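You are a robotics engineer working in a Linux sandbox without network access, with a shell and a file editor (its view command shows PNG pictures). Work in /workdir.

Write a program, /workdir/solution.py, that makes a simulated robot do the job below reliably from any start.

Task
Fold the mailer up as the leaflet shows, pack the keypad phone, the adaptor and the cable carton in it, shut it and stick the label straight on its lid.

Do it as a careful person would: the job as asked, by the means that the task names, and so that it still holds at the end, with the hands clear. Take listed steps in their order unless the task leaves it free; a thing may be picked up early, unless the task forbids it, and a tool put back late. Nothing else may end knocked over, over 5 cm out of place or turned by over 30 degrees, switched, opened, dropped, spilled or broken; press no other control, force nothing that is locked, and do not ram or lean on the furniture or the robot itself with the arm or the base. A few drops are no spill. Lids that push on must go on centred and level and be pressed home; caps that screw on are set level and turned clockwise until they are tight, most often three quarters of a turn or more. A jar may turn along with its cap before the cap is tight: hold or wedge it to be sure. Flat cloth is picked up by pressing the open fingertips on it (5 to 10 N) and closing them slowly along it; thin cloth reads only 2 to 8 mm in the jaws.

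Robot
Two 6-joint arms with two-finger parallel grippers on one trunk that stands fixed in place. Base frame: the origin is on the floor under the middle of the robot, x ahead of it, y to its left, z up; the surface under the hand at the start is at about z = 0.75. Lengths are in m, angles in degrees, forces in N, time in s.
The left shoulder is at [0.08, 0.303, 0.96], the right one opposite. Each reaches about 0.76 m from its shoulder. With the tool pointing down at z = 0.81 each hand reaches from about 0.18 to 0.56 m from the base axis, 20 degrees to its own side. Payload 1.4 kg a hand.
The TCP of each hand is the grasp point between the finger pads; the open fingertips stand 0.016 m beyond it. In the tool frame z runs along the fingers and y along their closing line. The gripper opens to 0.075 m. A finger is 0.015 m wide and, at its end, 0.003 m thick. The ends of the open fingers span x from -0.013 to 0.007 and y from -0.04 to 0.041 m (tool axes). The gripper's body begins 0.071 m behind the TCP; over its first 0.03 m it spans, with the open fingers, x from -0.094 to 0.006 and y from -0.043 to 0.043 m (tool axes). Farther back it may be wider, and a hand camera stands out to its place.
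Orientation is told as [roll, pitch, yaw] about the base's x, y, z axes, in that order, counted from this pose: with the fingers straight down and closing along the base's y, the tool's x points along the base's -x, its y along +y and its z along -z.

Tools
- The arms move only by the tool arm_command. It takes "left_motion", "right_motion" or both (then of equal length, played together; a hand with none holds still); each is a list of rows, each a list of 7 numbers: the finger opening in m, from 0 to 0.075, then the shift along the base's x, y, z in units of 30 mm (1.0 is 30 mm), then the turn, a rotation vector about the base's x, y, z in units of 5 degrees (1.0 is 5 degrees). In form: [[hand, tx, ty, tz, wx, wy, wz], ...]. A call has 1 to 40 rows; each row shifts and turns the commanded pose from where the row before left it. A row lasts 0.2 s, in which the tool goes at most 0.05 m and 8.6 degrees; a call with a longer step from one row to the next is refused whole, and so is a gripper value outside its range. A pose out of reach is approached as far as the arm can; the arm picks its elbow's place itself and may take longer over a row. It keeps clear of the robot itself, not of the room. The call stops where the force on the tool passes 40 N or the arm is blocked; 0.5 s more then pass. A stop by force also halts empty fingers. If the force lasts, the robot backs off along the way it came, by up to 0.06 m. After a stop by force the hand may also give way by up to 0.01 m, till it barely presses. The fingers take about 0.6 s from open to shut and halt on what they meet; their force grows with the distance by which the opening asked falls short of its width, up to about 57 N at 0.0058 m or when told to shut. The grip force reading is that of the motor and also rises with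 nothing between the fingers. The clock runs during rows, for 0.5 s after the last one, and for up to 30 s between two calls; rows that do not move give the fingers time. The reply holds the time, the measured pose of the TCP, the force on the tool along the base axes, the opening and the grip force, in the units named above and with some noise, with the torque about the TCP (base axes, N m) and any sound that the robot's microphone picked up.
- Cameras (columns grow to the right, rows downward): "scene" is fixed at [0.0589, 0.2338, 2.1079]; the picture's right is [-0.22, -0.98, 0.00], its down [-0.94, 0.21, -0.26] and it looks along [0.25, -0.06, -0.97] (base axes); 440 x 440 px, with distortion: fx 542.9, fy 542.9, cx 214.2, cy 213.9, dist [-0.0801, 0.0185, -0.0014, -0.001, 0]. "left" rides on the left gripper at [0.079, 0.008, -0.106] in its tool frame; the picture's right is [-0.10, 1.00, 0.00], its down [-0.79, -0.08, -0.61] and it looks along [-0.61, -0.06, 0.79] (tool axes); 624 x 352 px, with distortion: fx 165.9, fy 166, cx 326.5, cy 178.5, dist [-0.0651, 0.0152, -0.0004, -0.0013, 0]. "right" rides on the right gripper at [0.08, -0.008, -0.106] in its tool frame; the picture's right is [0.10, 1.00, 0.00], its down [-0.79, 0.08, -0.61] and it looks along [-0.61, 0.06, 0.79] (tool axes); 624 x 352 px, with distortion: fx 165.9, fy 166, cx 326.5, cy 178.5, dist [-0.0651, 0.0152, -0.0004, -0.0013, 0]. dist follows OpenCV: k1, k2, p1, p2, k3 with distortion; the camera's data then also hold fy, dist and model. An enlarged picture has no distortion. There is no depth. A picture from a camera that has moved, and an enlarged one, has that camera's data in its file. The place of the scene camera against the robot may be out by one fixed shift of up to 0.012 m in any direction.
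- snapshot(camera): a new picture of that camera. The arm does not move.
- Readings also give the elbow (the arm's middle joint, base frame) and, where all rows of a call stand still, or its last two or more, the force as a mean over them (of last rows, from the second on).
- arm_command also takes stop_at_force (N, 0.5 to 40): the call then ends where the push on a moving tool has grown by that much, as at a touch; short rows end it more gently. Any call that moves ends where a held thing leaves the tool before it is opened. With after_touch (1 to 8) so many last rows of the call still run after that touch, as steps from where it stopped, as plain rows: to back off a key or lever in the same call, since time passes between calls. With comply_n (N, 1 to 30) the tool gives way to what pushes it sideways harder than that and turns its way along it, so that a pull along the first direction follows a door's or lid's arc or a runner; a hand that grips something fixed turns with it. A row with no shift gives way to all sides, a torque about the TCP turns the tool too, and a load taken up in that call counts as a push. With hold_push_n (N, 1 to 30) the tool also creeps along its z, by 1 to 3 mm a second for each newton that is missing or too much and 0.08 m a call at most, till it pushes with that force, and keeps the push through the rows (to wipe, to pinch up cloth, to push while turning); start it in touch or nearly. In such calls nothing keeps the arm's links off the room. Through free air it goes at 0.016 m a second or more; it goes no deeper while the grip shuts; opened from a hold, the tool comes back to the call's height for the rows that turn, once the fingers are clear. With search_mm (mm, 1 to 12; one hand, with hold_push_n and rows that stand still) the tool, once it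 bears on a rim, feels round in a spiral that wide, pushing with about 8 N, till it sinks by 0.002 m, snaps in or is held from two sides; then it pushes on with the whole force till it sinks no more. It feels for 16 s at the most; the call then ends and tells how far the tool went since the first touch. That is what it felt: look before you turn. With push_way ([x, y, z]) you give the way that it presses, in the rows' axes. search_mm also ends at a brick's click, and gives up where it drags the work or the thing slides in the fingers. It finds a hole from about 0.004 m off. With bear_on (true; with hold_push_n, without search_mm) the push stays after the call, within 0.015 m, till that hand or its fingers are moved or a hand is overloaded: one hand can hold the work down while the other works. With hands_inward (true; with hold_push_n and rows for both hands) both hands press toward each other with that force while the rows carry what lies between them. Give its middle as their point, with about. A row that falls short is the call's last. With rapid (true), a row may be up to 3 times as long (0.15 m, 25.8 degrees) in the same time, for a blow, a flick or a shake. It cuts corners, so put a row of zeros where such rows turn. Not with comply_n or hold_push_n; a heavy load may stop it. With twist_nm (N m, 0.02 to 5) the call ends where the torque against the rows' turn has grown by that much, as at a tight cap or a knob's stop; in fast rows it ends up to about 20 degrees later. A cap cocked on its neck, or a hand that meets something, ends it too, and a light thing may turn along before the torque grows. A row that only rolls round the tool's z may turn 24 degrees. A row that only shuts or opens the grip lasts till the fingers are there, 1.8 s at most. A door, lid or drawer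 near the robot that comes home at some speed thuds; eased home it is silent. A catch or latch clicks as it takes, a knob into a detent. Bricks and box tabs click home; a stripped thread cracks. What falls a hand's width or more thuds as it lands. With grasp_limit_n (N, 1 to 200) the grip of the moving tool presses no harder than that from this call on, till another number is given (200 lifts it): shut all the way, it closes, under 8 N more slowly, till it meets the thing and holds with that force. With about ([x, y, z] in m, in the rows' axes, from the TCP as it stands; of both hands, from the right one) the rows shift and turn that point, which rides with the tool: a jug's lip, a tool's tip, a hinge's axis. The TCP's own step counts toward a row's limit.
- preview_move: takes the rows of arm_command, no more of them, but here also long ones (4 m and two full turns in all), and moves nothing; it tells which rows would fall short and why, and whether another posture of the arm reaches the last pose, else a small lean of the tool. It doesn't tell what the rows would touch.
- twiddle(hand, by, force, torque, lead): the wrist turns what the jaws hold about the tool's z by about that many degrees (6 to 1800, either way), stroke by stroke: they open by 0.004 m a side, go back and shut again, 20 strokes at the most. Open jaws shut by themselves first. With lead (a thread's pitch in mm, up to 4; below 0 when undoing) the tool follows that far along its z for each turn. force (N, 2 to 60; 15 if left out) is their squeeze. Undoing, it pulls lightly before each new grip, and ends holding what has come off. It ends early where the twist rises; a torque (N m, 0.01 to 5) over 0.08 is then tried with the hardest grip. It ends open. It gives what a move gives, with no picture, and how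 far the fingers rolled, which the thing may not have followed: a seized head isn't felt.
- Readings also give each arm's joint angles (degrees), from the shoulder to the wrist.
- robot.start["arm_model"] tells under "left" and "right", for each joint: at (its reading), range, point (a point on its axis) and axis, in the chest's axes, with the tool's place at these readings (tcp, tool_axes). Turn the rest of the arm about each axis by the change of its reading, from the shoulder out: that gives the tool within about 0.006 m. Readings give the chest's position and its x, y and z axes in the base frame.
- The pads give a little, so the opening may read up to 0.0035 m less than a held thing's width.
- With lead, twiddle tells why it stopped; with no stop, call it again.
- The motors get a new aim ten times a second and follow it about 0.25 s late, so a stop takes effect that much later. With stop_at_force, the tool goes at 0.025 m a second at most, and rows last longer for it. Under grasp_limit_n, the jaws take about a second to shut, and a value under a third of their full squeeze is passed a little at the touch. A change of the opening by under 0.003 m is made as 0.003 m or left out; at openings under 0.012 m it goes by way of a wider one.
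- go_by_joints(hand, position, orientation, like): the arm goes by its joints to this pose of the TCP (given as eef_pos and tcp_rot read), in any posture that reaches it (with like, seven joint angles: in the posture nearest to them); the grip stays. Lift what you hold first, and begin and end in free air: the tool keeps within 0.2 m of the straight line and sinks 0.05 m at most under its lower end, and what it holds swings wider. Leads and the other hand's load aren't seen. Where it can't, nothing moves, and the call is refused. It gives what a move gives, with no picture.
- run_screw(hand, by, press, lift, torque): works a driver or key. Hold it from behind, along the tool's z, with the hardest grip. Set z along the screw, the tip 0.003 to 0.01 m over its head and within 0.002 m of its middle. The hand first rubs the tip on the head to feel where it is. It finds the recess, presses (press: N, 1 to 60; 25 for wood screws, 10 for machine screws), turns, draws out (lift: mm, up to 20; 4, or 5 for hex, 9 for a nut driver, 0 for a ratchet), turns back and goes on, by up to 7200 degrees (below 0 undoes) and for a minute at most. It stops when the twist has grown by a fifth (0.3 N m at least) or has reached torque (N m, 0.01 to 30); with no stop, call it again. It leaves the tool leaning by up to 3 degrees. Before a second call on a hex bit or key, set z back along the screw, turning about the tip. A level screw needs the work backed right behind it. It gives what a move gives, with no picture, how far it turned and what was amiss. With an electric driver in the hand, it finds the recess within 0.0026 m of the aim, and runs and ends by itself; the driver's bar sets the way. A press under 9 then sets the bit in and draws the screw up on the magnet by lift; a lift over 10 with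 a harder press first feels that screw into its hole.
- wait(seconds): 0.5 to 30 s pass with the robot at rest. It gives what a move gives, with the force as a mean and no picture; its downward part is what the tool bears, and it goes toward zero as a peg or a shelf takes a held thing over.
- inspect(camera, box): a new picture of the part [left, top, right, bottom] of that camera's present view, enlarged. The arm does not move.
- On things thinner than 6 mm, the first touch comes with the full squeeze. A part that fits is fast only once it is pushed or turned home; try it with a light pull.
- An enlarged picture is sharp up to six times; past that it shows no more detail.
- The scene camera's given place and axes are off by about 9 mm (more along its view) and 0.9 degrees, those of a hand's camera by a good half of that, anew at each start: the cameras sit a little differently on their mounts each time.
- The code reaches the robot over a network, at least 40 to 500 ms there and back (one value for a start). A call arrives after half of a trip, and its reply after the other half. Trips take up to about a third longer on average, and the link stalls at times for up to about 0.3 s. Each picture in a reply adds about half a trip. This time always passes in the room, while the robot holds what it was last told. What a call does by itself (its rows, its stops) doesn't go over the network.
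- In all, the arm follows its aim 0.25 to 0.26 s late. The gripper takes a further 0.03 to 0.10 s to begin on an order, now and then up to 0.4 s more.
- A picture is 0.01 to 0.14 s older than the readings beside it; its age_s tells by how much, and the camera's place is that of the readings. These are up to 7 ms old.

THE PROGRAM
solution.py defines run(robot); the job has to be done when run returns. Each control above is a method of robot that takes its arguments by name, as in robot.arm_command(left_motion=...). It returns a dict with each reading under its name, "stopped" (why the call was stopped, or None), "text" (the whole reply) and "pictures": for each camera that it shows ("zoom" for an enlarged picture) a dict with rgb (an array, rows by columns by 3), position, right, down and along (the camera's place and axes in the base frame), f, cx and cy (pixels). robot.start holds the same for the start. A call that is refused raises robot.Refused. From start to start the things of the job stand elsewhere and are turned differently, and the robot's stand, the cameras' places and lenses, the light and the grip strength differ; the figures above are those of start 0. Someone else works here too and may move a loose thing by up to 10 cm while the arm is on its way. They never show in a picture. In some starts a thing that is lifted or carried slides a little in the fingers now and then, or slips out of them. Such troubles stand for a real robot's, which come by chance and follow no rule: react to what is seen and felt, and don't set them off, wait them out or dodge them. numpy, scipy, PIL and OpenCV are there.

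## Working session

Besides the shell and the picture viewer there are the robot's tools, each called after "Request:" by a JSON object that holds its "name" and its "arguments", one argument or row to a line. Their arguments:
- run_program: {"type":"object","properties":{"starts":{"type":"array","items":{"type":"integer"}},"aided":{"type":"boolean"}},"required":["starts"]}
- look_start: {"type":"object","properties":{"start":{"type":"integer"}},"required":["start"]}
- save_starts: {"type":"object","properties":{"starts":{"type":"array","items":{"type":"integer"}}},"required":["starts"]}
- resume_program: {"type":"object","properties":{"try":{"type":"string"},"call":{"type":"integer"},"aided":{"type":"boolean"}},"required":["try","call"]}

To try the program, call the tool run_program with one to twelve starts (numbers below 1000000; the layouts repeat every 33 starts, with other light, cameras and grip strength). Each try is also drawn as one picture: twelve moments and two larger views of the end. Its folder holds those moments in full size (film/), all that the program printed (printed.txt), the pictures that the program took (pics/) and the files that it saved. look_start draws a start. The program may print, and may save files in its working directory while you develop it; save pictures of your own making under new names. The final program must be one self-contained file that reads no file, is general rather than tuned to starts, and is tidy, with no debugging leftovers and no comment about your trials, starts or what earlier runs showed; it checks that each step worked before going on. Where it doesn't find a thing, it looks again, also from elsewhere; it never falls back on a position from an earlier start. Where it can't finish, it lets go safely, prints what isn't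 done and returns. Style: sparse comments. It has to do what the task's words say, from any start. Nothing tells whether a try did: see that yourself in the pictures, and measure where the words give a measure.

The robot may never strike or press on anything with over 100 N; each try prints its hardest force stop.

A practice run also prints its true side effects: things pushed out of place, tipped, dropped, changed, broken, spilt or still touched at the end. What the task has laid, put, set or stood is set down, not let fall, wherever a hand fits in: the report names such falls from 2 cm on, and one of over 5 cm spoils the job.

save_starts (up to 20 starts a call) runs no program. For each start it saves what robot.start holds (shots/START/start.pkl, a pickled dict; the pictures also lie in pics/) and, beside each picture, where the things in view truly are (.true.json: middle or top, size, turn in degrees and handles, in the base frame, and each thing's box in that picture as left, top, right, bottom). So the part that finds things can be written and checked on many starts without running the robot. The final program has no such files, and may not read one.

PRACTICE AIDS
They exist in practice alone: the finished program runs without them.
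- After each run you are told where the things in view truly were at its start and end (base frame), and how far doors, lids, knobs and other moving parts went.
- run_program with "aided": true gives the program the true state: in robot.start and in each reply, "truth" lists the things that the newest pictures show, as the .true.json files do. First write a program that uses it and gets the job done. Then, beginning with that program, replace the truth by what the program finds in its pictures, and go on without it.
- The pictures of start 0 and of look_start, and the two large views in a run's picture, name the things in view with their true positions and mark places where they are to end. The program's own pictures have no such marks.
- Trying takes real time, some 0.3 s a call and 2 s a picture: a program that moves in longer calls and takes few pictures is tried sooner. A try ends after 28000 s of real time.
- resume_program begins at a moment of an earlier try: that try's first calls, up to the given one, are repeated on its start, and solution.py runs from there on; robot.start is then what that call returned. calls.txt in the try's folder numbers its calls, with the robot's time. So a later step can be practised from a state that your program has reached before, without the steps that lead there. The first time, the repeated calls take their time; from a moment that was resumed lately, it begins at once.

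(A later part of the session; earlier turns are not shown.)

```bash
cd /workdir && cat src/b_see.py
```

```text
class View:
    """A picture and the camera that took it; less the camera's tone, white has no hue and the bench no light."""

    WOOD = vec(-0.26, 0.54, 0)

    def __init__(self, picture, tone=(0, 0, 0)):
        self.rgb = np.asarray(picture["rgb"])
        self.o = vec(*picture["position"])
        axes = np.column_stack([picture[k] for k in ("right", "down", "along")])
        self.R = Rotation.from_matrix(axes).as_matrix()
        self.f = vec(picture["f"], picture.get("fy", picture["f"]))
        self.c = vec(picture["cx"], picture["cy"])
        self.dist = np.zeros(5) if picture.get("dist") is None else vec(*picture["dist"])
        self.size = vec(*self.rgb.shape[1::-1])
        self.log = np.log(cv2.GaussianBlur(self.rgb.astype(np.float32), (0, 0), 0.8) + 6)
        self.hue = cv2.GaussianBlur(self.log[..., [1, 0]] - self.log[..., [0, 2]], (0, 0), 1.0) - np.float32(tone[:2])
        self.log -= np.float32(tone[2])

    def tone(self):
        """The camera's tone, from the bench: the warmest of the common colours before the robot."""
        grid = np.dstack([*np.mgrid[0.3:0.7:0.005, -0.4:0.4:0.005], np.full((80, 160), BENCH)])
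        px = self.project(grid)
        use = self.shows(px) & ((grid - self.o) @ self.R[:, 2] > 0.05)
        colours = np.dstack([self.sample(self.hue, px), self.sample(self.log, px)[..., 1]])[use]
        colours = colours[(colours[:, 1] - colours[:, 0] > 0.35) & (colours[:, 2] > 3.5)]
        pale = colours[:, 0] - 0.4 * colours[:, 1]
        return np.median(colours[abs(pale - np.percentile(pale, 15)) < 0.05], 0) - self.WOOD

    def moved(self, x, pivot):
        view, turn = copy.copy(self), expm(x[3:])
        view.o, view.R = pivot + turn @ (self.o - pivot) + x[:3], turn @ self.R
        return view

    def project(self, P):
        Q = (P - self.o) @ self.R
        n = np.clip(Q[..., :2] / np.maximum(Q[..., 2:], 1e-3), -4, 4)
        x, y = n[..., 0], n[..., 1]
        k1, k2, p1, p2, _ = self.dist
        r = x * x + y * y
        s = 1 + k1 * r + k2 * r * r
        return np.stack([x * s + 2 * p1 * x * y + p2 * (r + 2 * x * x),
                         y * s + p1 * (r + 2 * y * y) + 2 * p2 * x * y], -1) * self.f + self.c

    def rays(self, px):
        n = ((np.asarray(px, float) - self.c) / self.f).reshape(-1, 1, 2)
        n = cv2.undistortPoints(n, np.eye(3), self.dist)[:, 0]
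        return np.c_[n, np.ones(len(n))] @ self.R.T

    def lift(self, px, z):
        d = self.rays(px)
        return self.o + d * (z - self.o[2]) / d[:, 2:]

    def shows(self, px, margin=0):
        return ((px > margin) & (px < self.size - 1 - margin)).all(-1)

    def sample(self, image, px):
        px = px.astype(np.float32)
        return cv2.remap(image, px[..., 0], px[..., 1], cv2.INTER_LINEAR, borderMode=cv2.BORDER_REPLICATE)


def mirrored(half):
    return half + [(u, -v) for u, v in half[::-1]]


def blank_panels():
    """Each panel's parent, the way it reaches out from its crease, and its outline in mm."""
    panels = {
        "floor": (None, (0, 0), mirrored([(-54, 95.7), (54, 95.7)])),
        "front": ("floor", (-1, 0), mirrored([(-106, 2), (-109, 8), (-116.2, 10.5), (-116.2, 92.2), (-54, 92.2)])),
        "back": ("floor", (1, 0), mirrored([(54, 92.2), (117, 92.2)])),
        "lid": ("back", (1, 0), mirrored([(117, 84.5), (221.5, 84.5)])),
        "tuck": ("lid", (1, 0), mirrored([(221.5, 80), (260, 80), (272, 74), (278, 57)])),
    }
    ear = [(56.5, 92.2), (56.5, 139), (60, 142), (99.5, 142), (113.5, 118), (115, 92.2)]
    sides = {
        "front ear": ("front", [(-u, v) for u, v in ear[::-1]]),
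        "back ear": ("back", ear),
        "outer": ("floor", [(-55.5, 95.7), (-55.5, 158.8), (55.5, 158.8), (55.5, 95.7)]),
        "top": ("outer", [(-52, 158.8), (-52, 165.6), (52, 165.6), (52, 158.8)]),
        "inner": ("top", [(-52, 165.6), (-48.5, 227.6), (48.5, 227.6), (52, 165.6)]),
        "wing": ("lid", [(120, 84.5), (126, 103), (137, 117), (151, 130), (164, 138.5), (196, 138.5), (215, 84.5)]),
    }
    for hand, s in SIDE.items():
        for name, (parent, outline) in sides.items():
            parent = f"{hand} {parent}" if parent in sides else parent
            panels[f"{hand} {name}"] = (parent, (0, s), [(u, s * v) for u, v in outline[::s]])
    return panels


class Mailer:
    """Where the mailer lies and how far each crease is folded."""

    PANELS = blank_panels()
    CARD = 0.003

    def __init__(self, frame, folds=None):
        self.frame = frame
        self.folds = dict.fromkeys(self.PANELS, 0.0) | (folds or {})

    def varied(self, x, names=()):
        f = self.frame
        folds = {n: self.folds[n] + np.degrees(a) for n, a in zip(names, x[3:])}
        return Mailer(Frame(f.o[0] + x[0], f.o[1] + x[1], f.yaw + np.degrees(x[2])), self.folds | folds)

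    @classmethod
    def outline(cls, name):
        flat = np.array(cls.PANELS[name][2]) / 1000
        return np.c_[flat, np.full(len(flat), cls.CARD / 2)]

    def placements(self):
        """For each panel, the turn and shift that take it from the flat blank to its place."""
        placed = {None: (self.frame.R, self.frame.o)}
        for name, (parent, way, _) in self.PANELS.items():
            R, t = placed[parent]
            if self.folds[name]:
                way = vec(*way, 0)
                crease = way * (self.outline(name) @ way).min() + (0, 0, self.CARD / 2)
                turn = expm(cross(way, (0, 0, 1)) * np.radians(self.folds[name]))
                R, t = R @ turn, t + R @ (crease - turn @ crease)
            placed[name] = R, t
        del placed[None]
        return placed

    def polygons(self):
        return {name: self.outline(name) @ R.T + t for name, (R, t) in self.placements().items()}

    def distance(self, P):
        """How near these points come to the panels that stand up."""
        gaps = [1.0]
        for name, (R, t) in self.placements().items():
            corners, Q = self.outline(name), (P - t) @ R
            if (corners @ R[2] + t[2]).max() > BENCH + 0.012:
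                gaps.append(np.linalg.norm(Q - np.clip(Q, corners.min(0), corners.max(0)), axis=1).min() - self.CARD / 2)
        return min(gaps)

    def silhouette(self, view):
        mask = np.zeros(view.rgb.shape[:2], np.uint8)
        for corners in self.polygons().values():
            ring = np.concatenate([np.linspace(a, b, 4, False) for a, b in zip(corners, np.roll(corners, -1, 0))])
            cv2.fillPoly(mask, [np.round(view.project(ring) * 8).astype(np.int32)], 1, shift=3)
        return mask

    def shaded(self, view):
        """A picture with two layers: one for card, and how light it is when lit from above."""
        image = np.zeros((*view.rgb.shape[:2], 2), np.float32)
        panels = [(self.outline(name) @ R.T + t, R[:, 2]) for name, (R, t) in self.placements().items()]
        for corners, normal in sorted(panels, key=lambda panel: panel[0][:, 2].mean()):
            half = normal * np.sign((view.o - corners[0]) @ normal) * self.CARD / 2
            near, far = np.round(view.project(np.array([corners + half, corners - half])) * 8).astype(np.int32)
            for edge in np.stack([near, far, np.roll(far, 1, 0), np.roll(near, 1, 0)], 1):
                cv2.fillPoly(image, [edge], (1, -0.3), shift=3)
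            cv2.fillPoly(image, [near], (1, 0.75 * abs(normal[2]) - 0.55), shift=3)
        return image


def rim_samples(spacing=0.005):
    """Points along the edges of all panels, each with its edge's direction and its panel's number."""
    rows = []
    for k, name in enumerate(Mailer.PANELS):
        corners = Mailer.outline(name)
        for a, b in zip(corners, np.roll(corners, -1, 0)):
            n = int(np.linalg.norm(b - a) / spacing)
            rows += [np.r_[a + (b - a) * (i + 0.5) / n, unit(b - a), k] for i in range(n) if n > 1]
    rows = np.array(rows)
    return rows[:, :3], rows[:, 3:6], rows[:, 6].astype(int)


RIM, RIM_WAY, RIM_PANEL = rim_samples()


def rim(mailer, eye):
    """The edge samples on the faces turned to the eye, their directions and the ways out of the card."""
    R, t = (np.array(a)[RIM_PANEL] for a in zip(*mailer.placements().values()))
    P, way, normal = np.einsum("nij,nj->ni", R, RIM) + t, np.einsum("nij,nj->ni", R, RIM_WAY), R[:, :, 2]
    facing = np.sign(((eye - P) * normal).sum(1))[:, None]
    return P + facing * normal * Mailer.CARD / 2, way, np.cross(normal, way)


def find_edges(view, mailer, reach):
    """Where, within reach pixels of the model's outline, the picture turns from card to bench."""
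    P, way, out = rim(mailer, view.o)
    px = view.project(P)
    along = view.project(P + 1e-3 * way) - px
    normal = along[:, ::-1] * (-1, 1) / (np.linalg.norm(along, axis=1)[:, None] + 1e-9)
    normal *= np.sign((normal * (view.project(P + 1e-3 * out) - px)).sum(1))[:, None]
    ray = P - view.o
    use = view.shows(px, 8) & (ray @ view.R[:, 2] > 0.4 * np.linalg.norm(ray, axis=1))
    beyond = px[:, None] + normal[:, None] * vec(2.5, 4, 6)[:, None]
    use &= ~view.sample(mailer.silhouette(view), beyond).any(1)
    s = np.arange(-reach - 4, reach + 4.1, 0.5)
    line = px[:, None] + normal[:, None] * s[:, None]
    hue, light = view.sample(view.hue, line), view.sample(view.log, line)[..., 1]

    def drop(a, k):
        return a[:, 8 - k:len(s) - 8 - k] - a[:, 8 + k:len(s) - 8 + k]

    score = drop(hue[..., 0], 6) + 0.3 * drop(light, 4) if reach > 5 else drop(light, 2)
    score *= (hue[:, :-16, 1] > 0.25) & (hue[:, 16:, 1] > 0.36) & (drop(hue[..., 0], 8) > 0.05)
    j, i = np.clip(score.argmax(1), 1, score.shape[1] - 2), np.arange(len(P))
    a, b, c = score[i, j - 1], score[i, j], score[i, j + 1]
    offset = s[8 + j] + 0.5 * np.clip(0.5 * (a - c) / np.minimum(a - 2 * b + c, -1e-6), -1, 1)
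    found = use & (b > 0.1)
    unhidden = use & (hue[:, len(s) // 2 - 8, 1] > 0.25) & (hue[:, len(s) // 2 + 8, 1] > 0.36)
    return found, (px + normal * offset[:, None])[found], normal[found], max(unhidden.sum(), 0.4 * use.sum())


def fit_outline(vary, spread, reaches):
    """Fits the unknowns of vary(x) -> (views, mailer) to the outline seen in the pictures.

    Gives them, their covariance and the share of the unhidden outline that was found where it should be.
    """
    x = np.zeros(len(spread))
    for reach in reaches:
        views, mailer = vary(x)
        edges = [find_edges(view, mailer, reach) for view in views]

        def misses(x):
            views, mailer = vary(x)
            return np.concatenate([((view.project(rim(mailer, view.o)[0][found]) - px) * normal).sum(1)
                                   for view, (found, px, normal, _) in zip(views, edges)])

        miss, scale = misses(x), max(0.5, reach / 5)
        J = np.column_stack([(misses(x + d) - miss) / 1e-5 for d in 1e-5 * np.eye(len(x))])
        step = np.zeros(len(x))
        for _ in range(12):
            weight = 1 / (scale ** 2 + (miss + J @ step) ** 2)
            information = (J.T * weight) @ J / 4 + np.diag(spread ** -2.0)
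            step = -np.linalg.solve(information, (J.T * weight) @ miss / 4 + x / spread ** 2)
        x = x + step
    share = (abs(miss + J @ step) < 1).sum() / max(1, sum(e[3] for e in edges))
    return x, np.linalg.inv(information), share


def card_colour(hue):
    """One for card, minus one for the bench, and nought for what may hide either."""
    return np.interp(hue[..., 0] - 0.4 * hue[..., 1], (-0.45, -0.35, -0.27, -0.2), (-1, 1, 1, 0)).astype(np.float32)


def climb(view, mailer, names, scored, turn, swing, count):
    """Varies the heading and these folds in turn; scored gives a trial's score and its best shift in the picture."""
    for scale in (1, 0.3):
        for name in (*names, None, *names[:1]):
            folds, (x, y, yaw) = mailer.folds, mailer.frame.place
            trials = [Mailer(Frame(x, y, yaw + turn * s), folds) if name is None else
                      Mailer(mailer.frame, folds | {name: folds[name] + swing * s}) for s in scale * np.linspace(-1, 1, count)]
            (_, shift), best = max(((scored(trial), trial) for trial in trials), key=lambda found: found[0][0])
            o = view.lift(view.project(best.frame.o) + shift, BENCH)[0]
            mailer = Mailer(Frame(*o[:2], best.frame.yaw), best.folds)
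    return mailer


def peak(score):
    """The highest score, and how far from the middle it lies."""
    return score.max(), vec(*np.unravel_index(score.argmax(), score.shape)[::-1]) - (len(score) - 1) / 2


def match_shape(view, mailer, names, span):
    """Searches for the silhouette that covers most card and least bench."""
    def halved(image):
        return cv2.resize(image.astype(np.float32), None, fx=0.5, fy=0.5, interpolation=cv2.INTER_AREA)

    def scored(trial):
        score, shift = peak(cv2.matchTemplate(card, halved(trial.silhouette(view)), cv2.TM_CCORR) - strayed)
        return score - 0.6 * sum(abs(trial.folds[name] - mailer.folds[name]) for name in names), 2 * shift

    n = int(span * view.f[0] / (2 * (mailer.frame.o - view.o) @ view.R[:, 2]))
    card = np.pad(halved(card_colour(view.hue)), n)
    strayed = 40 * (np.mgrid[-n:n + 1, -n:n + 1] ** 2).sum(0) / n ** 2
    return climb(view, mailer, names, scored, 400 * span, 24 + 400 * span, 13)


def detail(image):
    return image - cv2.GaussianBlur(image, (0, 0), 3)


class Relief:
    """The fine changes of hue and light in a picture, to be matched against the faces of the folded mailer."""

    def __init__(self, view):
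        self.view = view
        self.warm = cv2.erode(ramp(view.hue[..., 1] - view.hue[..., 0], 0.26, 0.44), np.ones((7, 7), np.uint8))[..., None]
        changes = detail(np.dstack([(view.hue[..., 0] - 0.4 * view.hue[..., 1]) / 0.04, view.log[..., 1] / 0.15]))
        self.seen = detail(cv2.GaussianBlur(np.clip(changes, -1, 1) * self.warm, (0, 0), 1))

    def match(self, mailer, names, n=6):
        """The mailer fitted to within n pixels, and the share of the expected relief that is seen."""
        def scored(trial):
            shape = trial.shaded(self.view)[n:-n, n:-n]
            x, y, w, h = np.maximum(cv2.boundingRect(shape[..., 0].astype(np.uint8)), (0, 0, 1, 1))
            score = cv2.matchTemplate(self.seen[y:y + h + 2 * n, x:x + w + 2 * n], shape[y:y + h, x:x + w], cv2.TM_CCORR)
            score, shift = peak(cv2.resize(score, None, fx=5, fy=5, interpolation=cv2.INTER_CUBIC))
            return score / (1 + sum(((trial.folds[name] - mailer.folds[name]) / 15) ** 2 for name in names)), shift / 5

        best = climb(self.view, mailer, names, scored, 3, 6, 7)
        shape = best.shaded(self.view)
        expected = (abs(detail(cv2.GaussianBlur(shape, (0, 0), 1))) * self.warm).sum()
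        return best, (shape * self.seen).sum() / max(expected, 100)

    def fold(self, mailer, name, angles):
        """The one of these angles at which this panel fits the picture best."""
        weights = self.seen + card_colour(self.view.hue)[..., None] * (0.1, 0)
        return max(angles, key=lambda a: (Mailer(mailer.frame, mailer.folds | {name: a}).shaded(self.view) * weights).sum())


def search_blank(view, near=None, cell=0.004):
    """Matches the flat blank, at every place and heading or near a frame, against the card's colour."""
    n = int(0.31 / cell)
    middle, span = (vec(0.45, 0), 0.28) if near is None else (near.o, 0.05)
    steps = cell * np.arange(-n - int(span / cell), n + int(span / cell) + 1)
    x, y = np.meshgrid(middle[0] + steps, middle[1] + steps, indexing="ij")
    P = np.dstack([x, y, np.full_like(x, BENCH)])
    px, ray = view.project(P), P - view.o
    hue = view.sample(view.hue, px)
    seen = view.shows(px) & (ray @ view.R[:, 2] > 0.4 * np.linalg.norm(ray, axis=2))
    card = seen * card_colour(hue)
    best = (-np.inf,)
    for yaw in range(-180, 180, 4) if near is None else near.yaw + np.arange(-8, 9, 2):
        shape = np.zeros((2 * n + 1, 2 * n + 1), np.uint8)
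        for corners in Mailer(Frame(0, 0, yaw)).polygons().values():
            cv2.fillPoly(shape, [np.round((corners[:, 1::-1] / cell + n) * 8).astype(np.int32)], 1, shift=3)
        pattern = 2.0 * shape - cv2.dilate(shape, np.ones((11, 11), np.uint8))
        score = cv2.matchTemplate(card, pattern.astype(np.float32), cv2.TM_CCORR) / abs(pattern).sum()
        i, j = np.unravel_index(score.argmax(), score.shape)
        best = max(best, (score[i, j], x[i + n, 0], y[0, j + n], yaw))
    return best[0], Mailer(Frame(*best[1:]))
```

```bash
cd /workdir && cat src/d_job.py src/e_fold.py
```

```text
PARK = {"left": (0.23, 0.55, 0.98), "right": (0.25, -0.48, 0.98)}


def lean(hand, pitch=0.0, roll=0.0, yaw=0.0, swing=0.0):
    """A tool turned by yaw towards the other hand, its top leant out to its own side and to the robot,
    and the whole then swung round from that side towards the robot."""
    return rz(SIDE[hand] * swing) @ ry(-pitch) @ rx(-SIDE[hand] * roll) @ rz(-SIDE[hand] * yaw)


class Job:
    def __init__(self, robot):
        self.rig = Rig(robot)
        self.arm = self.rig.arm
        self.eyes = Eyes(self.rig)
        self.mailer = Mailer(Frame(0.4, 0, 0))
        self.things = things_to_pack()
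        self.label = self.room = self.plan = self.relief = None

    @property
    def frame(self):
        return self.mailer.frame

    def pose(self, *arguments, **named):
        return self.mailer.frame.pose(*arguments, **named)

    def park(self, *hands):
        spots = {h: Pose(vec(*PARK[h]), rz(SIDE[h] * 30) @ DOWN, OPEN) for h in hands}
        if spots:
            self.rig.move(0.04, 7.5, **spots)

    def find_blank(self):
        for centre, radius in ((0.45, 0.45), (0.5, 0.36), (0.45, 0.55)):
            view = self.eyes.overview(vec(centre, 0, BENCH), radius)
            score, mailer = search_blank(view)
            x, _, share = fit_outline(lambda x: ([view], mailer.varied(x)), vec(0.02, 0.02, 0.1), (6, 4, 3))
            if score > 0.6 and share > 0.3:
                self.mailer = mailer.varied(x)
                return
        raise Trouble("the flat mailer is not to be seen")

    def measure(self, names, span):
        """The share of the mailer that is seen, and the mailer with its place and these folds measured anew."""
        view = self.eyes.overview(self.frame.out((0.02, 0, 0.03)), 0.24 + span)
        rough, relief = match_shape(view, self.mailer, names, span), Relief(view)
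        leaning = "lid" if self.mailer.folds["right outer"] else "back"
        mailer, share = relief.match(rough, tuple(dict.fromkeys((leaning, *names))))
        return share, mailer, relief

    def track(self, *names):
        """Follows the mailer, looking farther afield if need be; says whether it was seen."""
        share, mailer, relief = self.measure(names, 0.03)
        if share < 0.24:
            share, mailer, relief = max((share, mailer, relief), self.measure(names, 0.12), key=lambda found: found[0])
        self.relief = relief
        if share > 0.15:
            self.mailer = mailer
        return share > 0.15

    def find(self, *names):
        """Follows the mailer with the hands out of the way."""
        self.park(*(h for h in HANDS if abs(self.arm[h].aim.p[1]) < 0.4))
        if not (self.track(*names) or self.track("back", "lid", *names)):
            raise Trouble("the mailer is not to be seen")

    def see_folds(self, *names):
        """Reads these folds off the last picture of the mailer."""
        for name in names:
            self.mailer.folds[name] = self.relief.fold(self.mailer, name, range(-15, 111, 5))

    def calibrate(self, frame, places):
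        shots, tips = [self.eyes.take("scene", self.eyes.scene_box(self.frame.out((0.07, 0, 0)), 0.29))], []
        for hand in HANDS:
            close = []
            for u, v, z, *turn in places:
                self.rig.move(0.04, 7.5, **{hand: frame.pose((u, SIDE[hand] * v, z), lean(hand, *turn), OPEN)})
                shots.append(self.eyes.take(hand))
                if turn[0] > 20:
                    close.append(self.eyes.take(hand, (256, 110, 396, 210)))
            px = self.eyes.finger_tips(close) if close else None
            if px is not None:
                tips.append((close[0], px))
            self.rig.nudge(hand, (0, 0, 0.06), 0.04)
            self.park(hand)
        self.mailer, misfit = self.eyes.calibrate(shots, tips, self.mailer)
        return misfit

    def touch(self, p, turn, force=(0, 0, 0)):
        """The pose of the shut fingers whose lowest corner is at the height of p."""
        R = turn @ DOWN
        return self.pose(vec(*p) + (0, 0, 0.0055 * abs(R[2, 0]) + 0.003 * abs(R[2, 1])), turn, 0, push=force)

    def drag_spots(self, hand, frames):
        """The places on the blank that this hand can follow through the frames, each with its track and pose."""
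        for spot in DRAG_SPOTS:
            track = np.array([f.out(spot) for f in frames])
            if (SIDE[hand] * track[:, 1]).min() < -0.07 or track[:, 0].min() < max(0.29, self.room.edge + 0.02):
                continue
            for pitch in (5, 16, 27):
                first = self.touch(spot, rz(-self.frame.yaw) @ lean(hand, pitch, 22, 45))
                poses = [first.shifted(p - track[0]) for p in track]
                if (self.arm[hand].reaches(*(p.shifted(0.03 * first.R[:, 2] + 0.03 * UP) for p in poses))
                        and min(self.room.clearance(hand_cloud(0) @ p.R.T + p.p) for p in poses) > 0.008):
                    yield track, poses, pitch
                    break

    def drag(self, frames):
        """Presses two fingertips, far apart, on the flat blank and slides it through the frames."""
        frames = [self.frame] + frames
        pairs = [(np.linalg.norm(a[0][0] - b[0][0]) - 0.002 * (a[2] + b[2]), a[1], b[1])
                 for a, b in itertools.product(*(list(self.drag_spots(h, frames)) for h in HANDS))
                 if (a[0] - b[0])[:, 1].min() > 0.11]
        if not pairs:
            return False
        paths, ways = {}, dict(zip(HANDS, max(pairs, key=lambda pair: pair[0])[1:]))
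        for hand, way in ways.items():
            paths[hand] = [way[0].shifted(0.01 * UP), way[0], way[0].pushing(-6 * UP)]
            for a, b in zip(way, way[1:]):
                push = 3.2 * (b.p - a.p) / max(0.004, np.linalg.norm(b.p - a.p)) - 6 * UP
                paths[hand] += [a.pushing(push), b.pushing(push)]
        self.rig.move(0.04, 7.5, **{h: way[0].shifted(0.08 * UP) for h, way in ways.items()})
        moved = self.rig.move(0.012, **paths)
        for _ in range(2):
            if moved and max(np.linalg.norm(self.arm[h].lag[:2]) for h in HANDS) > 0.004:
                for hand in HANDS:
                    self.arm[hand].lean_in(2, (1, 1, 0))
                moved = self.rig.move(0.012, **{h: self.arm[h].aim for h in HANDS})
        for hand in HANDS:
            self.rig.relax(hand)
        ends = {h: ways[h][-1].shifted((self.arm[h].actual.p - ways[h][-1].p) * (1, 1, 0)) for h in HANDS}
        self.rig.move(0.015, **{h: [end.pushing(-6 * UP), end, end.shifted(0.015 * UP)] for h, end in ends.items()})
        self.rig.move(0.04, **{h: end.shifted(0.1 * UP) for h, end in ends.items()})
        self.park(*HANDS)
        return True


DRAG_SPOTS = [(u, s * v, Mailer.CARD) for u, v in ((0, 0.2), (0, 0.13), (0, 0.06), (-0.085, 0.115), (-0.09, 0.05), (0.085, 0.115),
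                                                   (0.09, 0.04), (0.18, 0.11), (0.17, 0.04), (0.245, 0.04)) for s in (1, -1)]
ROUGH = ((-0.02, 0.06, 0.12, 10, 10, 30), (0.0, 0.12, 0.12, 0, 25, 90))
FINE = ((0.0, 0.22, 0.09, 0, 10, 90), (0.08, 0.15, 0.09, 25, 30, 70), (-0.02, 0.12, 0.09, 0, 40, 90),
        (-0.11, 0.02, 0.07, 5, 10, 80), (-0.04, -0.03, 0.09, 30, 20, 40), (-0.07, 0.15, 0.06, -5, -10, 0),
        (0.0, 0.08, 0.08, 30, 0, -20), (-0.02, 0.02, 0.04, 15, 0, 0))


FRONT_CREASE, BACK_CREASE = vec(-0.054, 0, 0.0015), vec(0.054, 0, 0.0015)


class Folder(Job):
    def finger(self, p, turn, w=0.0, side=(1, 0, 0), push=(0, 0, 0)):
        """The pose that puts the end of the pad on that side at p."""
        y = np.sign((turn @ DOWN)[:, 1] @ vec(*side)) * w / 2
        return self.pose(p, turn, w, (0, y, TIP), push)

    def hold(self, hand, u, v, turn, force=20, over=0.07):
        on, arm = self.touch((u, v, Mailer.CARD), turn), self.arm[hand]
        self.rig.move(0.04, 7.5, **{hand: on.shifted(over * UP)})
        self.rig.move(0.015, **{hand: [on.shifted(0.006 * UP), on, on.pushing(-0.6 * force * UP)]})
        self.rig.move(0.015, **{hand: on.shifted(-arm.lag * UP).pushing(-force * UP)})

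    def let_go(self, hand, way=0.09 * UP):
        aim = self.arm[hand].aim
        free = Pose(aim.p, aim.R, aim.w)
        self.rig.relax(hand)
        self.rig.move(0.025, **{hand: [free, free.shifted(0.1 * way), free.shifted(way)]})

    def squeeze(self, hand):
        return self.rig.reply[hand + "_grasp_force"]

    def pinches(self, hand):
        return 0.001 < self.arm[hand].reading.w < 0.006

    def pry_front(self, u=-0.043):
        """With one finger on the floor and one at the edge, cracks the front crease; says whether the edge came along."""
        def span(angle=0, w=OPEN, far=0, near=0, z=0):
            gap = min(OPEN, w + 0.003)
            pose = self.finger((u, 0.06, Mailer.CARD + z), lean("left", 2.5 - angle, 0, 90), gap, push=(far / 8, 0, -far))
            return pose.pushing(-near * UP, (0, -gap / 2, TIP)).opened(w)

        move, held = self.rig.move, False
        move(0.04, 7.5, left=span(z=0.04))
        self.rig.follow("left", [span(z=0.008)], 0.015, 0)
        move(0.004, left=[span(), span(far=2, near=1), span(far=6, near=2), span(far=15, near=4)])
        for w in OPEN - 0.0032 * np.arange(1, 5):
            move(1, rest=1, left=span(0, w, 17, 4))
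            if self.squeeze("left") > 10.5:
                break
        for angles in ((8, 16, 22), (28, 34)):
            move(1, 8.4, left=[span(angle, w, 19, -4) for angle in angles])
            if self.squeeze("left") < 1.5:
                break
            held = True
        self.rig.relax("left")
        move(0.01, left=[span(angles[-1], w), span(angles[-1], w, z=0.006), span(25, z=0.02), span(10, z=0.07)])
        return held

    def on_front(self, hand, angle, w=0.0, reach=0.036, floor=0, v=0.055, roll=18):
        """Fingers astride the front wall, which stands at this angle on a floor raised about the back crease.

        A wide opening is taken up by the far finger, which keeps the hand off the robot's deck.
        """
        flat = self.pose(FRONT_CREASE + (-reach, SIDE[hand] * v, max(0.0, w / 2 - 0.015)), lean(hand, 90, roll, 90), w)
        return self.frame.swung(self.frame.swung(flat, FRONT_CREASE, ry(angle)), BACK_CREASE, ry(floor))

    def under_front(self, u, z):
        return self.finger((u, -0.055, z), lean("right", 34, 18, 90, 8), 0.07, (-1, 0, 0))

    def crack_back(self):
        move, follow = self.rig.move, self.rig.follow
        move(0.04, 7.5, right=self.under_front(-0.128, 0.05))
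        self.hold("left", 0.088, 0.07, lean("left", -3, 42, 90))
        follow("right", [self.under_front(-0.128, 0.012)], most=0)
        move(0.005, right=[self.under_front(-0.126, 0.0065), self.under_front(-0.105, 0.0065)])
        follow("right", [self.on_front("right", 48, 0.06, 0.047), self.on_front("right", 54, 0.028)], 0.006, 2)
        move(0.008, rest=3, right=self.on_front("right", 54))
        self.rig.relax("right")
        if not self.pinches("right"):
            self.release("right")
            self.let_go("left")
            self.park("right")
            return False
        follow("right", [self.on_front("right", 54 - 0.68 * f, floor=f) for f in (12, 25, 40, 55, 70)], within=0.004)
        self.rig.relax("right")
        move(0.012, right=[self.on_front("right", 54 - 0.68 * f, floor=f) for f in (55, 40, 25)])
        self.let_go("left", vec(0, 0.06, 0.09))
        move(0.01, right=[self.on_front("right", 47, floor=12)] + [self.on_front("right", a) for a in (54, 70, 88, 108)])
        move(0.01, right=[self.on_front("right", a) for a in (85, 68, 54)])
        return True

    def on_lid(self, angle, w=0.03, v=0.072, behind=0.0015, reach=0.122):
        """Fingers astride the left wing, or shut, with the end of the lower one behind the lid."""
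        along, back = vec(cos(angle), 0, sin(angle)), vec(sin(angle), 0, -cos(angle))
        roll = np.interp(angle, (25, 50, 100, 150), (60, 72, 72, 45))
        axis = lean("left", 0, roll, 0, np.interp(angle, (40, 80), (10 + 150 * max(0, self.frame.o[1]), 6)))[:, 2]
        y = unit(cross(axis, ry(max(0, angle - 90)) @ along if w else ry(min(0, angle - 75)) @ back))
        turn = np.column_stack([cross(y, axis), y, axis])
        p = BACK_CREASE + (0, v, 0) + reach * along + behind * back
        return self.finger(p, turn, w, back) if w else self.pose(p, turn, 0, (0.006, 0, TIP))

    def raise_back(self):
        move, follow = self.rig.move, self.rig.follow
        outside = self.on_lid(21, 0.05, 0.148, 0.012)
        move(0.04, 7.5, left=outside.shifted(0.07 * UP))
        move(0.012, left=[outside, self.on_lid(21, 0.05, 0.115, 0.024), self.on_lid(28, 0.045, 0.09, 0.025)])
        move(0.008, right=[self.on_front("right", 54, 0.03), self.on_front("right", 57, 0.07, 0.045)])
        away = self.on_front("right", 57, 0.07, 0.074)
        move(0.03, right=[away, away.shifted(0.06 * UP)])
        self.hold("right", -0.03, -0.06, lean("right", 24, 33, 90), 14, 0.11)
        move(0.012, left=self.on_lid(32, 0.045, 0.075, 0.015))
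        follow("left", [self.on_lid(a, 0.045) for a in (46, 62, 78, 95, 112)], 0.015, within=0.008)
        self.rig.relax("left")
        move(0.02, left=[self.on_lid(a, 0.045) for a in (95, 78, 62, 48)] + [self.on_lid(46, 0.045, 0.15, 0.008)])
        move(0.04, 7.5, left=self.on_lid(44, 0, 0.155, 0.008))
        self.let_go("right", 0.11 * UP)
        self.hold("right", 0, -0.175, lean("right", 5, 20, 0), 19, 0.11)
        move(0.015, left=[self.on_lid(44, 0, 0.1, 0.022), self.on_lid(60, 0, 0.072, 0.012)])
        sweep = ((78, 0.072, 0.122, 0), (96, 0.06, 0.122, 0), (114, 0.045, 0.122, 1), (130, 0.03, 0.115, 2), (142, 0.03, 0.098, 4),
                 (150, 0.03, 0.088, 7), (153, 0.03, 0.084, 13))
        follow("left", [self.on_lid(a, 0, v, reach=r).pushing(-f * UP) for a, v, r, f in sweep], 0.015, 4, 0.03)
        self.rig.relax("left")
        move(0.02, left=[self.on_lid(a, 0, v, reach=r) for a, v, r in ((148, 0.03, 0.085), (135, 0.04, 0.09), (120, 0.05, 0.1), (100, 0.06, 0.11), (80, 0.07, 0.12))])
        self.let_go("left", self.frame.R @ vec(0, 0.09, 0.02))
        self.let_go("right", 0.12 * UP)
        self.mailer.folds |= {"front": 50, "back": 82}

    def grip(self, hand, angle, w=0.0, reach=0.034):
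        return self.on_front(hand, angle, w, reach, v=0.04, roll=32)

    def take_front(self, hand):
        """Pinches the front wall and stands it up, pressing the mailer on the bench."""
        angle, move = self.mailer.folds["front"], self.rig.move
        above = self.grip(hand, angle, OPEN, 0.072)
        move(0.04, 7.5, **{hand: above.shifted(0.05 * UP)})
        self.rig.follow(hand, [above], 0.02, 0)
        move(0.01, **{hand: [self.grip(hand, angle, 0.06, 0.046), self.grip(hand, angle + 4, 0.03)]})
        move(0.008, rest=3, **{hand: self.grip(hand, angle + 6)})
        self.stand_front(hand, 84)

    def stand_front(self, hand, angle, force=12):
        self.rig.move(0.01, **{hand: self.grip(hand, angle).pushing(-force * UP)})
        self.mailer.folds["front"] = angle

    def on_panel(self, name, folds, flat, turn, push=0.0):
        """The shut fingers at a point given on the flat blank, carried along with this panel by these folds."""
        R, t = Mailer(self.frame, self.mailer.folds | folds).placements()[name]
        return self.pose(self.frame.into(R @ vec(*flat) + t), turn, 0).pushing(push * R[:, 2])

    def fold_ear(self, hand, wall, loose=False):
        name, s = f"{hand} {wall} ear", 1 if wall == "back" else -1

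        def at(fold, out=None, behind=0.004, push=0.0):
            out = out or np.interp(fold, (10, 50, 100, 140), (0.041, 0.035, 0.035, 0.04))
            turn = lean(hand, np.interp(fold, (45, 110), (46, 33)), 22, 90) if wall == "back" else lean(hand, 12, 25, -55)
            give = np.interp(fold, (95, 170), (0, 20 * loose))
            return self.on_panel(name, {name: fold, wall: self.mailer.folds[wall] - give}, (s * 0.088, SIDE[hand] * (0.0922 + out), -behind), turn, push)

        first = at(-5, 0.07, 0.018)
        self.rig.move(0.04, 7.5, **{hand: first.shifted(self.frame.R @ vec(-0.02, SIDE[hand] * 0.03, 0.09))})
        self.rig.move(0.015, **{hand: [first, at(-5, 0.043, 0.017)]})
        self.rig.follow(hand, [at(a, push=1.2) for a in (25, 50, 75, 100, 125, 148, 172 if wall == "back" else 166)], most=1.8, within=0.008)
        self.rig.relax(hand)
        self.rig.move(0.015, **{hand: [at(a) for a in (145, 120, 95, 70)] + [at(65, 0.07, 0.01)]})
        self.rig.move(0.04, **{hand: self.arm[hand].aim.shifted(self.frame.R @ vec(-0.01, SIDE[hand] * 0.02, 0.08))})
        self.mailer.folds[name] = 86

    def stand_back(self, hand="left"):
        move, rest = self.rig.move, self.mailer.folds["back"] - 6
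        outside = self.on_lid(rest, 0, 0.16, 0.01)
        move(0.04, 7.5, left=outside.shifted(0.04 * UP))
        move(0.02, left=[outside, self.on_lid(rest, 0, 0.09, 0.02)] + [self.on_lid(a, 0, 0.072) for a in (rest + 12, 85, 96)])
        move(0.02, left=[self.on_lid(78, 0, 0.072, 0.01), self.on_lid(76, 0, 0.165, 0.01)])
        self.mailer.folds["back"] = 82

    def on_side(self, hand, outer, over=0, w=0.0, roll=0, reach=0.04, behind=0.004):
        """The leading fingertip on the inner wall, which is rolled so far over the outer wall."""
        folds = {f"{hand} outer": outer, f"{hand} top": over / 2, f"{hand} inner": over / 2}
        R, t = Mailer(self.frame, folds).placements()[f"{hand} inner"]
        p = self.frame.into(R @ vec(0, SIDE[hand] * (0.1656 + reach), -behind) + t)
        return self.finger(p, lean(hand, 32, roll), w, (0, -SIDE[hand], 0))

    def raise_side(self, hand):
        move, holder, s = self.rig.move, OTHER[hand], SIDE[hand]
        aim = self.arm[holder].aim
        level = Pose(aim.p, aim.R, aim.w)
        tipped = self.frame.swung(level, (0, -s * 0.11, 0), rx(s * 10))
        outside = self.on_side(hand, 14, roll=45, reach=0.085)
        move(0.04, 7.5, **{hand: outside.shifted(0.07 * UP)})
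        move(0.01, **{holder: [level, tipped]})
        move(0.015, **{hand: [outside, self.on_side(hand, 16, roll=48, reach=0.048), self.on_side(hand, 26, roll=55, reach=0.044)]})
        move(0.01, **{holder: [level, level.pushing(-12 * UP)]})
        self.rig.follow(hand, [self.on_side(hand, a, roll=r) for a, r in ((42, 55), (58, 50), (74, 40), (90, 25))], within=0.005)

    def on_wall(self, hand, w=0.0, z=0.015, v=0.0923, push=(0, 0, 0)):
        return self.pose((0.004, SIDE[hand] * v, z), lean(hand, 32), w, push=vec(*push) * (1, SIDE[hand], 1))

    def roll_side(self, hand):
        move = self.rig.move
        path = [self.on_side(hand, 92, a, w, roll) for a, w, roll in
                ((22, 0, 15), (45, 0.02, 8), (68, 0.045, 4), (90, 0.058, 0), (112, 0.058, 0), (135, 0.058, 0))]
        self.rig.follow(hand, path, most=8, within=0.005)
        move(0.008, **{hand: [self.on_wall(hand, 0.058, 0.03, 0.088, (0, 2, -1)), self.on_wall(hand, 0.056, 0.018, push=(0, 2, -1))]})
        self.rig.relax(hand)
        self.rig.clicks = 0
        for attempt in range(4):
            if attempt:
                move(0.01, rest=1, **{hand: [self.on_wall(hand, z=0.016), self.on_wall(hand, 0.04, 0.018)]})
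            move(1, rest=3, **{hand: self.on_wall(hand, z=0.018, push=-3 * UP)})
            move(1, rest=4, options={"grasp_limit_n": 8}, **{hand: self.on_wall(hand, z=0.018, push=-6 * UP)})
            move(0.005, rest=4, **{hand: self.on_wall(hand, z=0.014, push=-17 * UP)})
            move(0.005, rest=2, options={"grasp_limit_n": 200}, **{hand: self.on_wall(hand, z=0.012, push=-12 * UP)})
            move(rest=1, **{hand: self.arm[hand].aim})
            if self.rig.clicks:
                break
        else:
            raise Trouble(f"the tabs of the {hand} wall did not click home")
        self.mailer.folds |= {f"{hand} outer": 90, f"{hand} top": 81, f"{hand} inner": 99, f"{hand} front ear": 90, f"{hand} back ear": 90}

    def carry(self, hand, frame):
        """Moves the mailer, held by this hand, to another place."""
        aim, old = self.arm[hand].aim, self.frame
        if old.near(frame, 0.008, 3):
            return
        here = Pose(aim.p, aim.R, aim.w)
        there = Pose(frame.out(old.into(aim.p)), frame.R @ old.R.T @ aim.R, aim.w)
        self.rig.move(0.015, **{hand: [here, here.shifted(0.008 * UP), there.shifted(0.008 * UP)]})
        self.rig.follow(hand, [there.shifted(0.006 * UP)], most=1)
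        self.rig.relax(hand)
        self.rig.move(0.015, **{hand: [there, there.pushing(-12 * UP)]})
        self.mailer.frame = frame
        self.track()

    def on_ears(self, hand, u=0.006, z=0.012, w=0.0, push=(0, 0, 0)):
        return self.pose((u, SIDE[hand] * 0.0922, z), lean(hand, 32), w, push=push)

    def clamp_ears(self, hand):
        """Takes both ears of one side in one light pinch, slides it down till the walls stand, and grips."""
        move = self.rig.move
        move(0.04, 7.5, **{hand: self.on_ears(hand, -0.02, 0.1, 0.036)})
        self.rig.follow(hand, [self.on_ears(hand, 0.0, 0.072, 0.036)], 0.02, 0)
        move(0.012, **{hand: self.on_ears(hand, 0.014, 0.022, 0.036)})
        move(1, rest=6, options={"grasp_limit_n": 6}, **{hand: self.on_ears(hand, 0.014, 0.022)})
        slide = 0.0
        for _ in range(7):
            seen = self.mailer.folds["back"] = self.measure("back")[0].folds["back"]
            if seen > 86.3 or slide > 13:
                break
            slide += np.clip(0.8 * (87.5 - seen), 1, 4)
            move(0.0015, **{hand: self.on_ears(hand, 0.014 - 0.001 * slide, 0.022 - 0.0013 * slide, push=(-1, 0, -2))})
        move(0.003, rest=3, options={"grasp_limit_n": 200}, **{hand: self.arm[hand].aim})
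        move(0.003, **{hand: self.on_ears(hand, 0.014 - 0.001 * slide, 0.022 - 0.0013 * slide, push=-12 * UP)})
        self.mailer.folds |= {"front": 86, "back": 86}

    def take_ears(self, hand):
        move = self.rig.move
        move(0.04, 7.5, **{hand: self.on_ears(hand, -0.02, 0.1, 0.036)})
        self.rig.follow(hand, [self.on_ears(hand, 0.0, 0.072, 0.036)], 0.02, 0)
        move(0.012, **{hand: self.on_ears(hand, w=0.036)})
        move(0.01, rest=3, **{hand: self.on_ears(hand)})
        move(0.01, **{hand: self.on_ears(hand, push=-12 * UP)})

    def release(self, hand, w=0.03):
        aim = self.arm[hand].aim
        self.rig.move(0.01, **{hand: Pose(aim.p, aim.R, aim.w)})
        self.rig.move(0.01, rest=1, **{hand: Pose(aim.p, aim.R, w)})
        self.let_go(hand, -0.09 * aim.R[:, 2] + 0.02 * UP)
```

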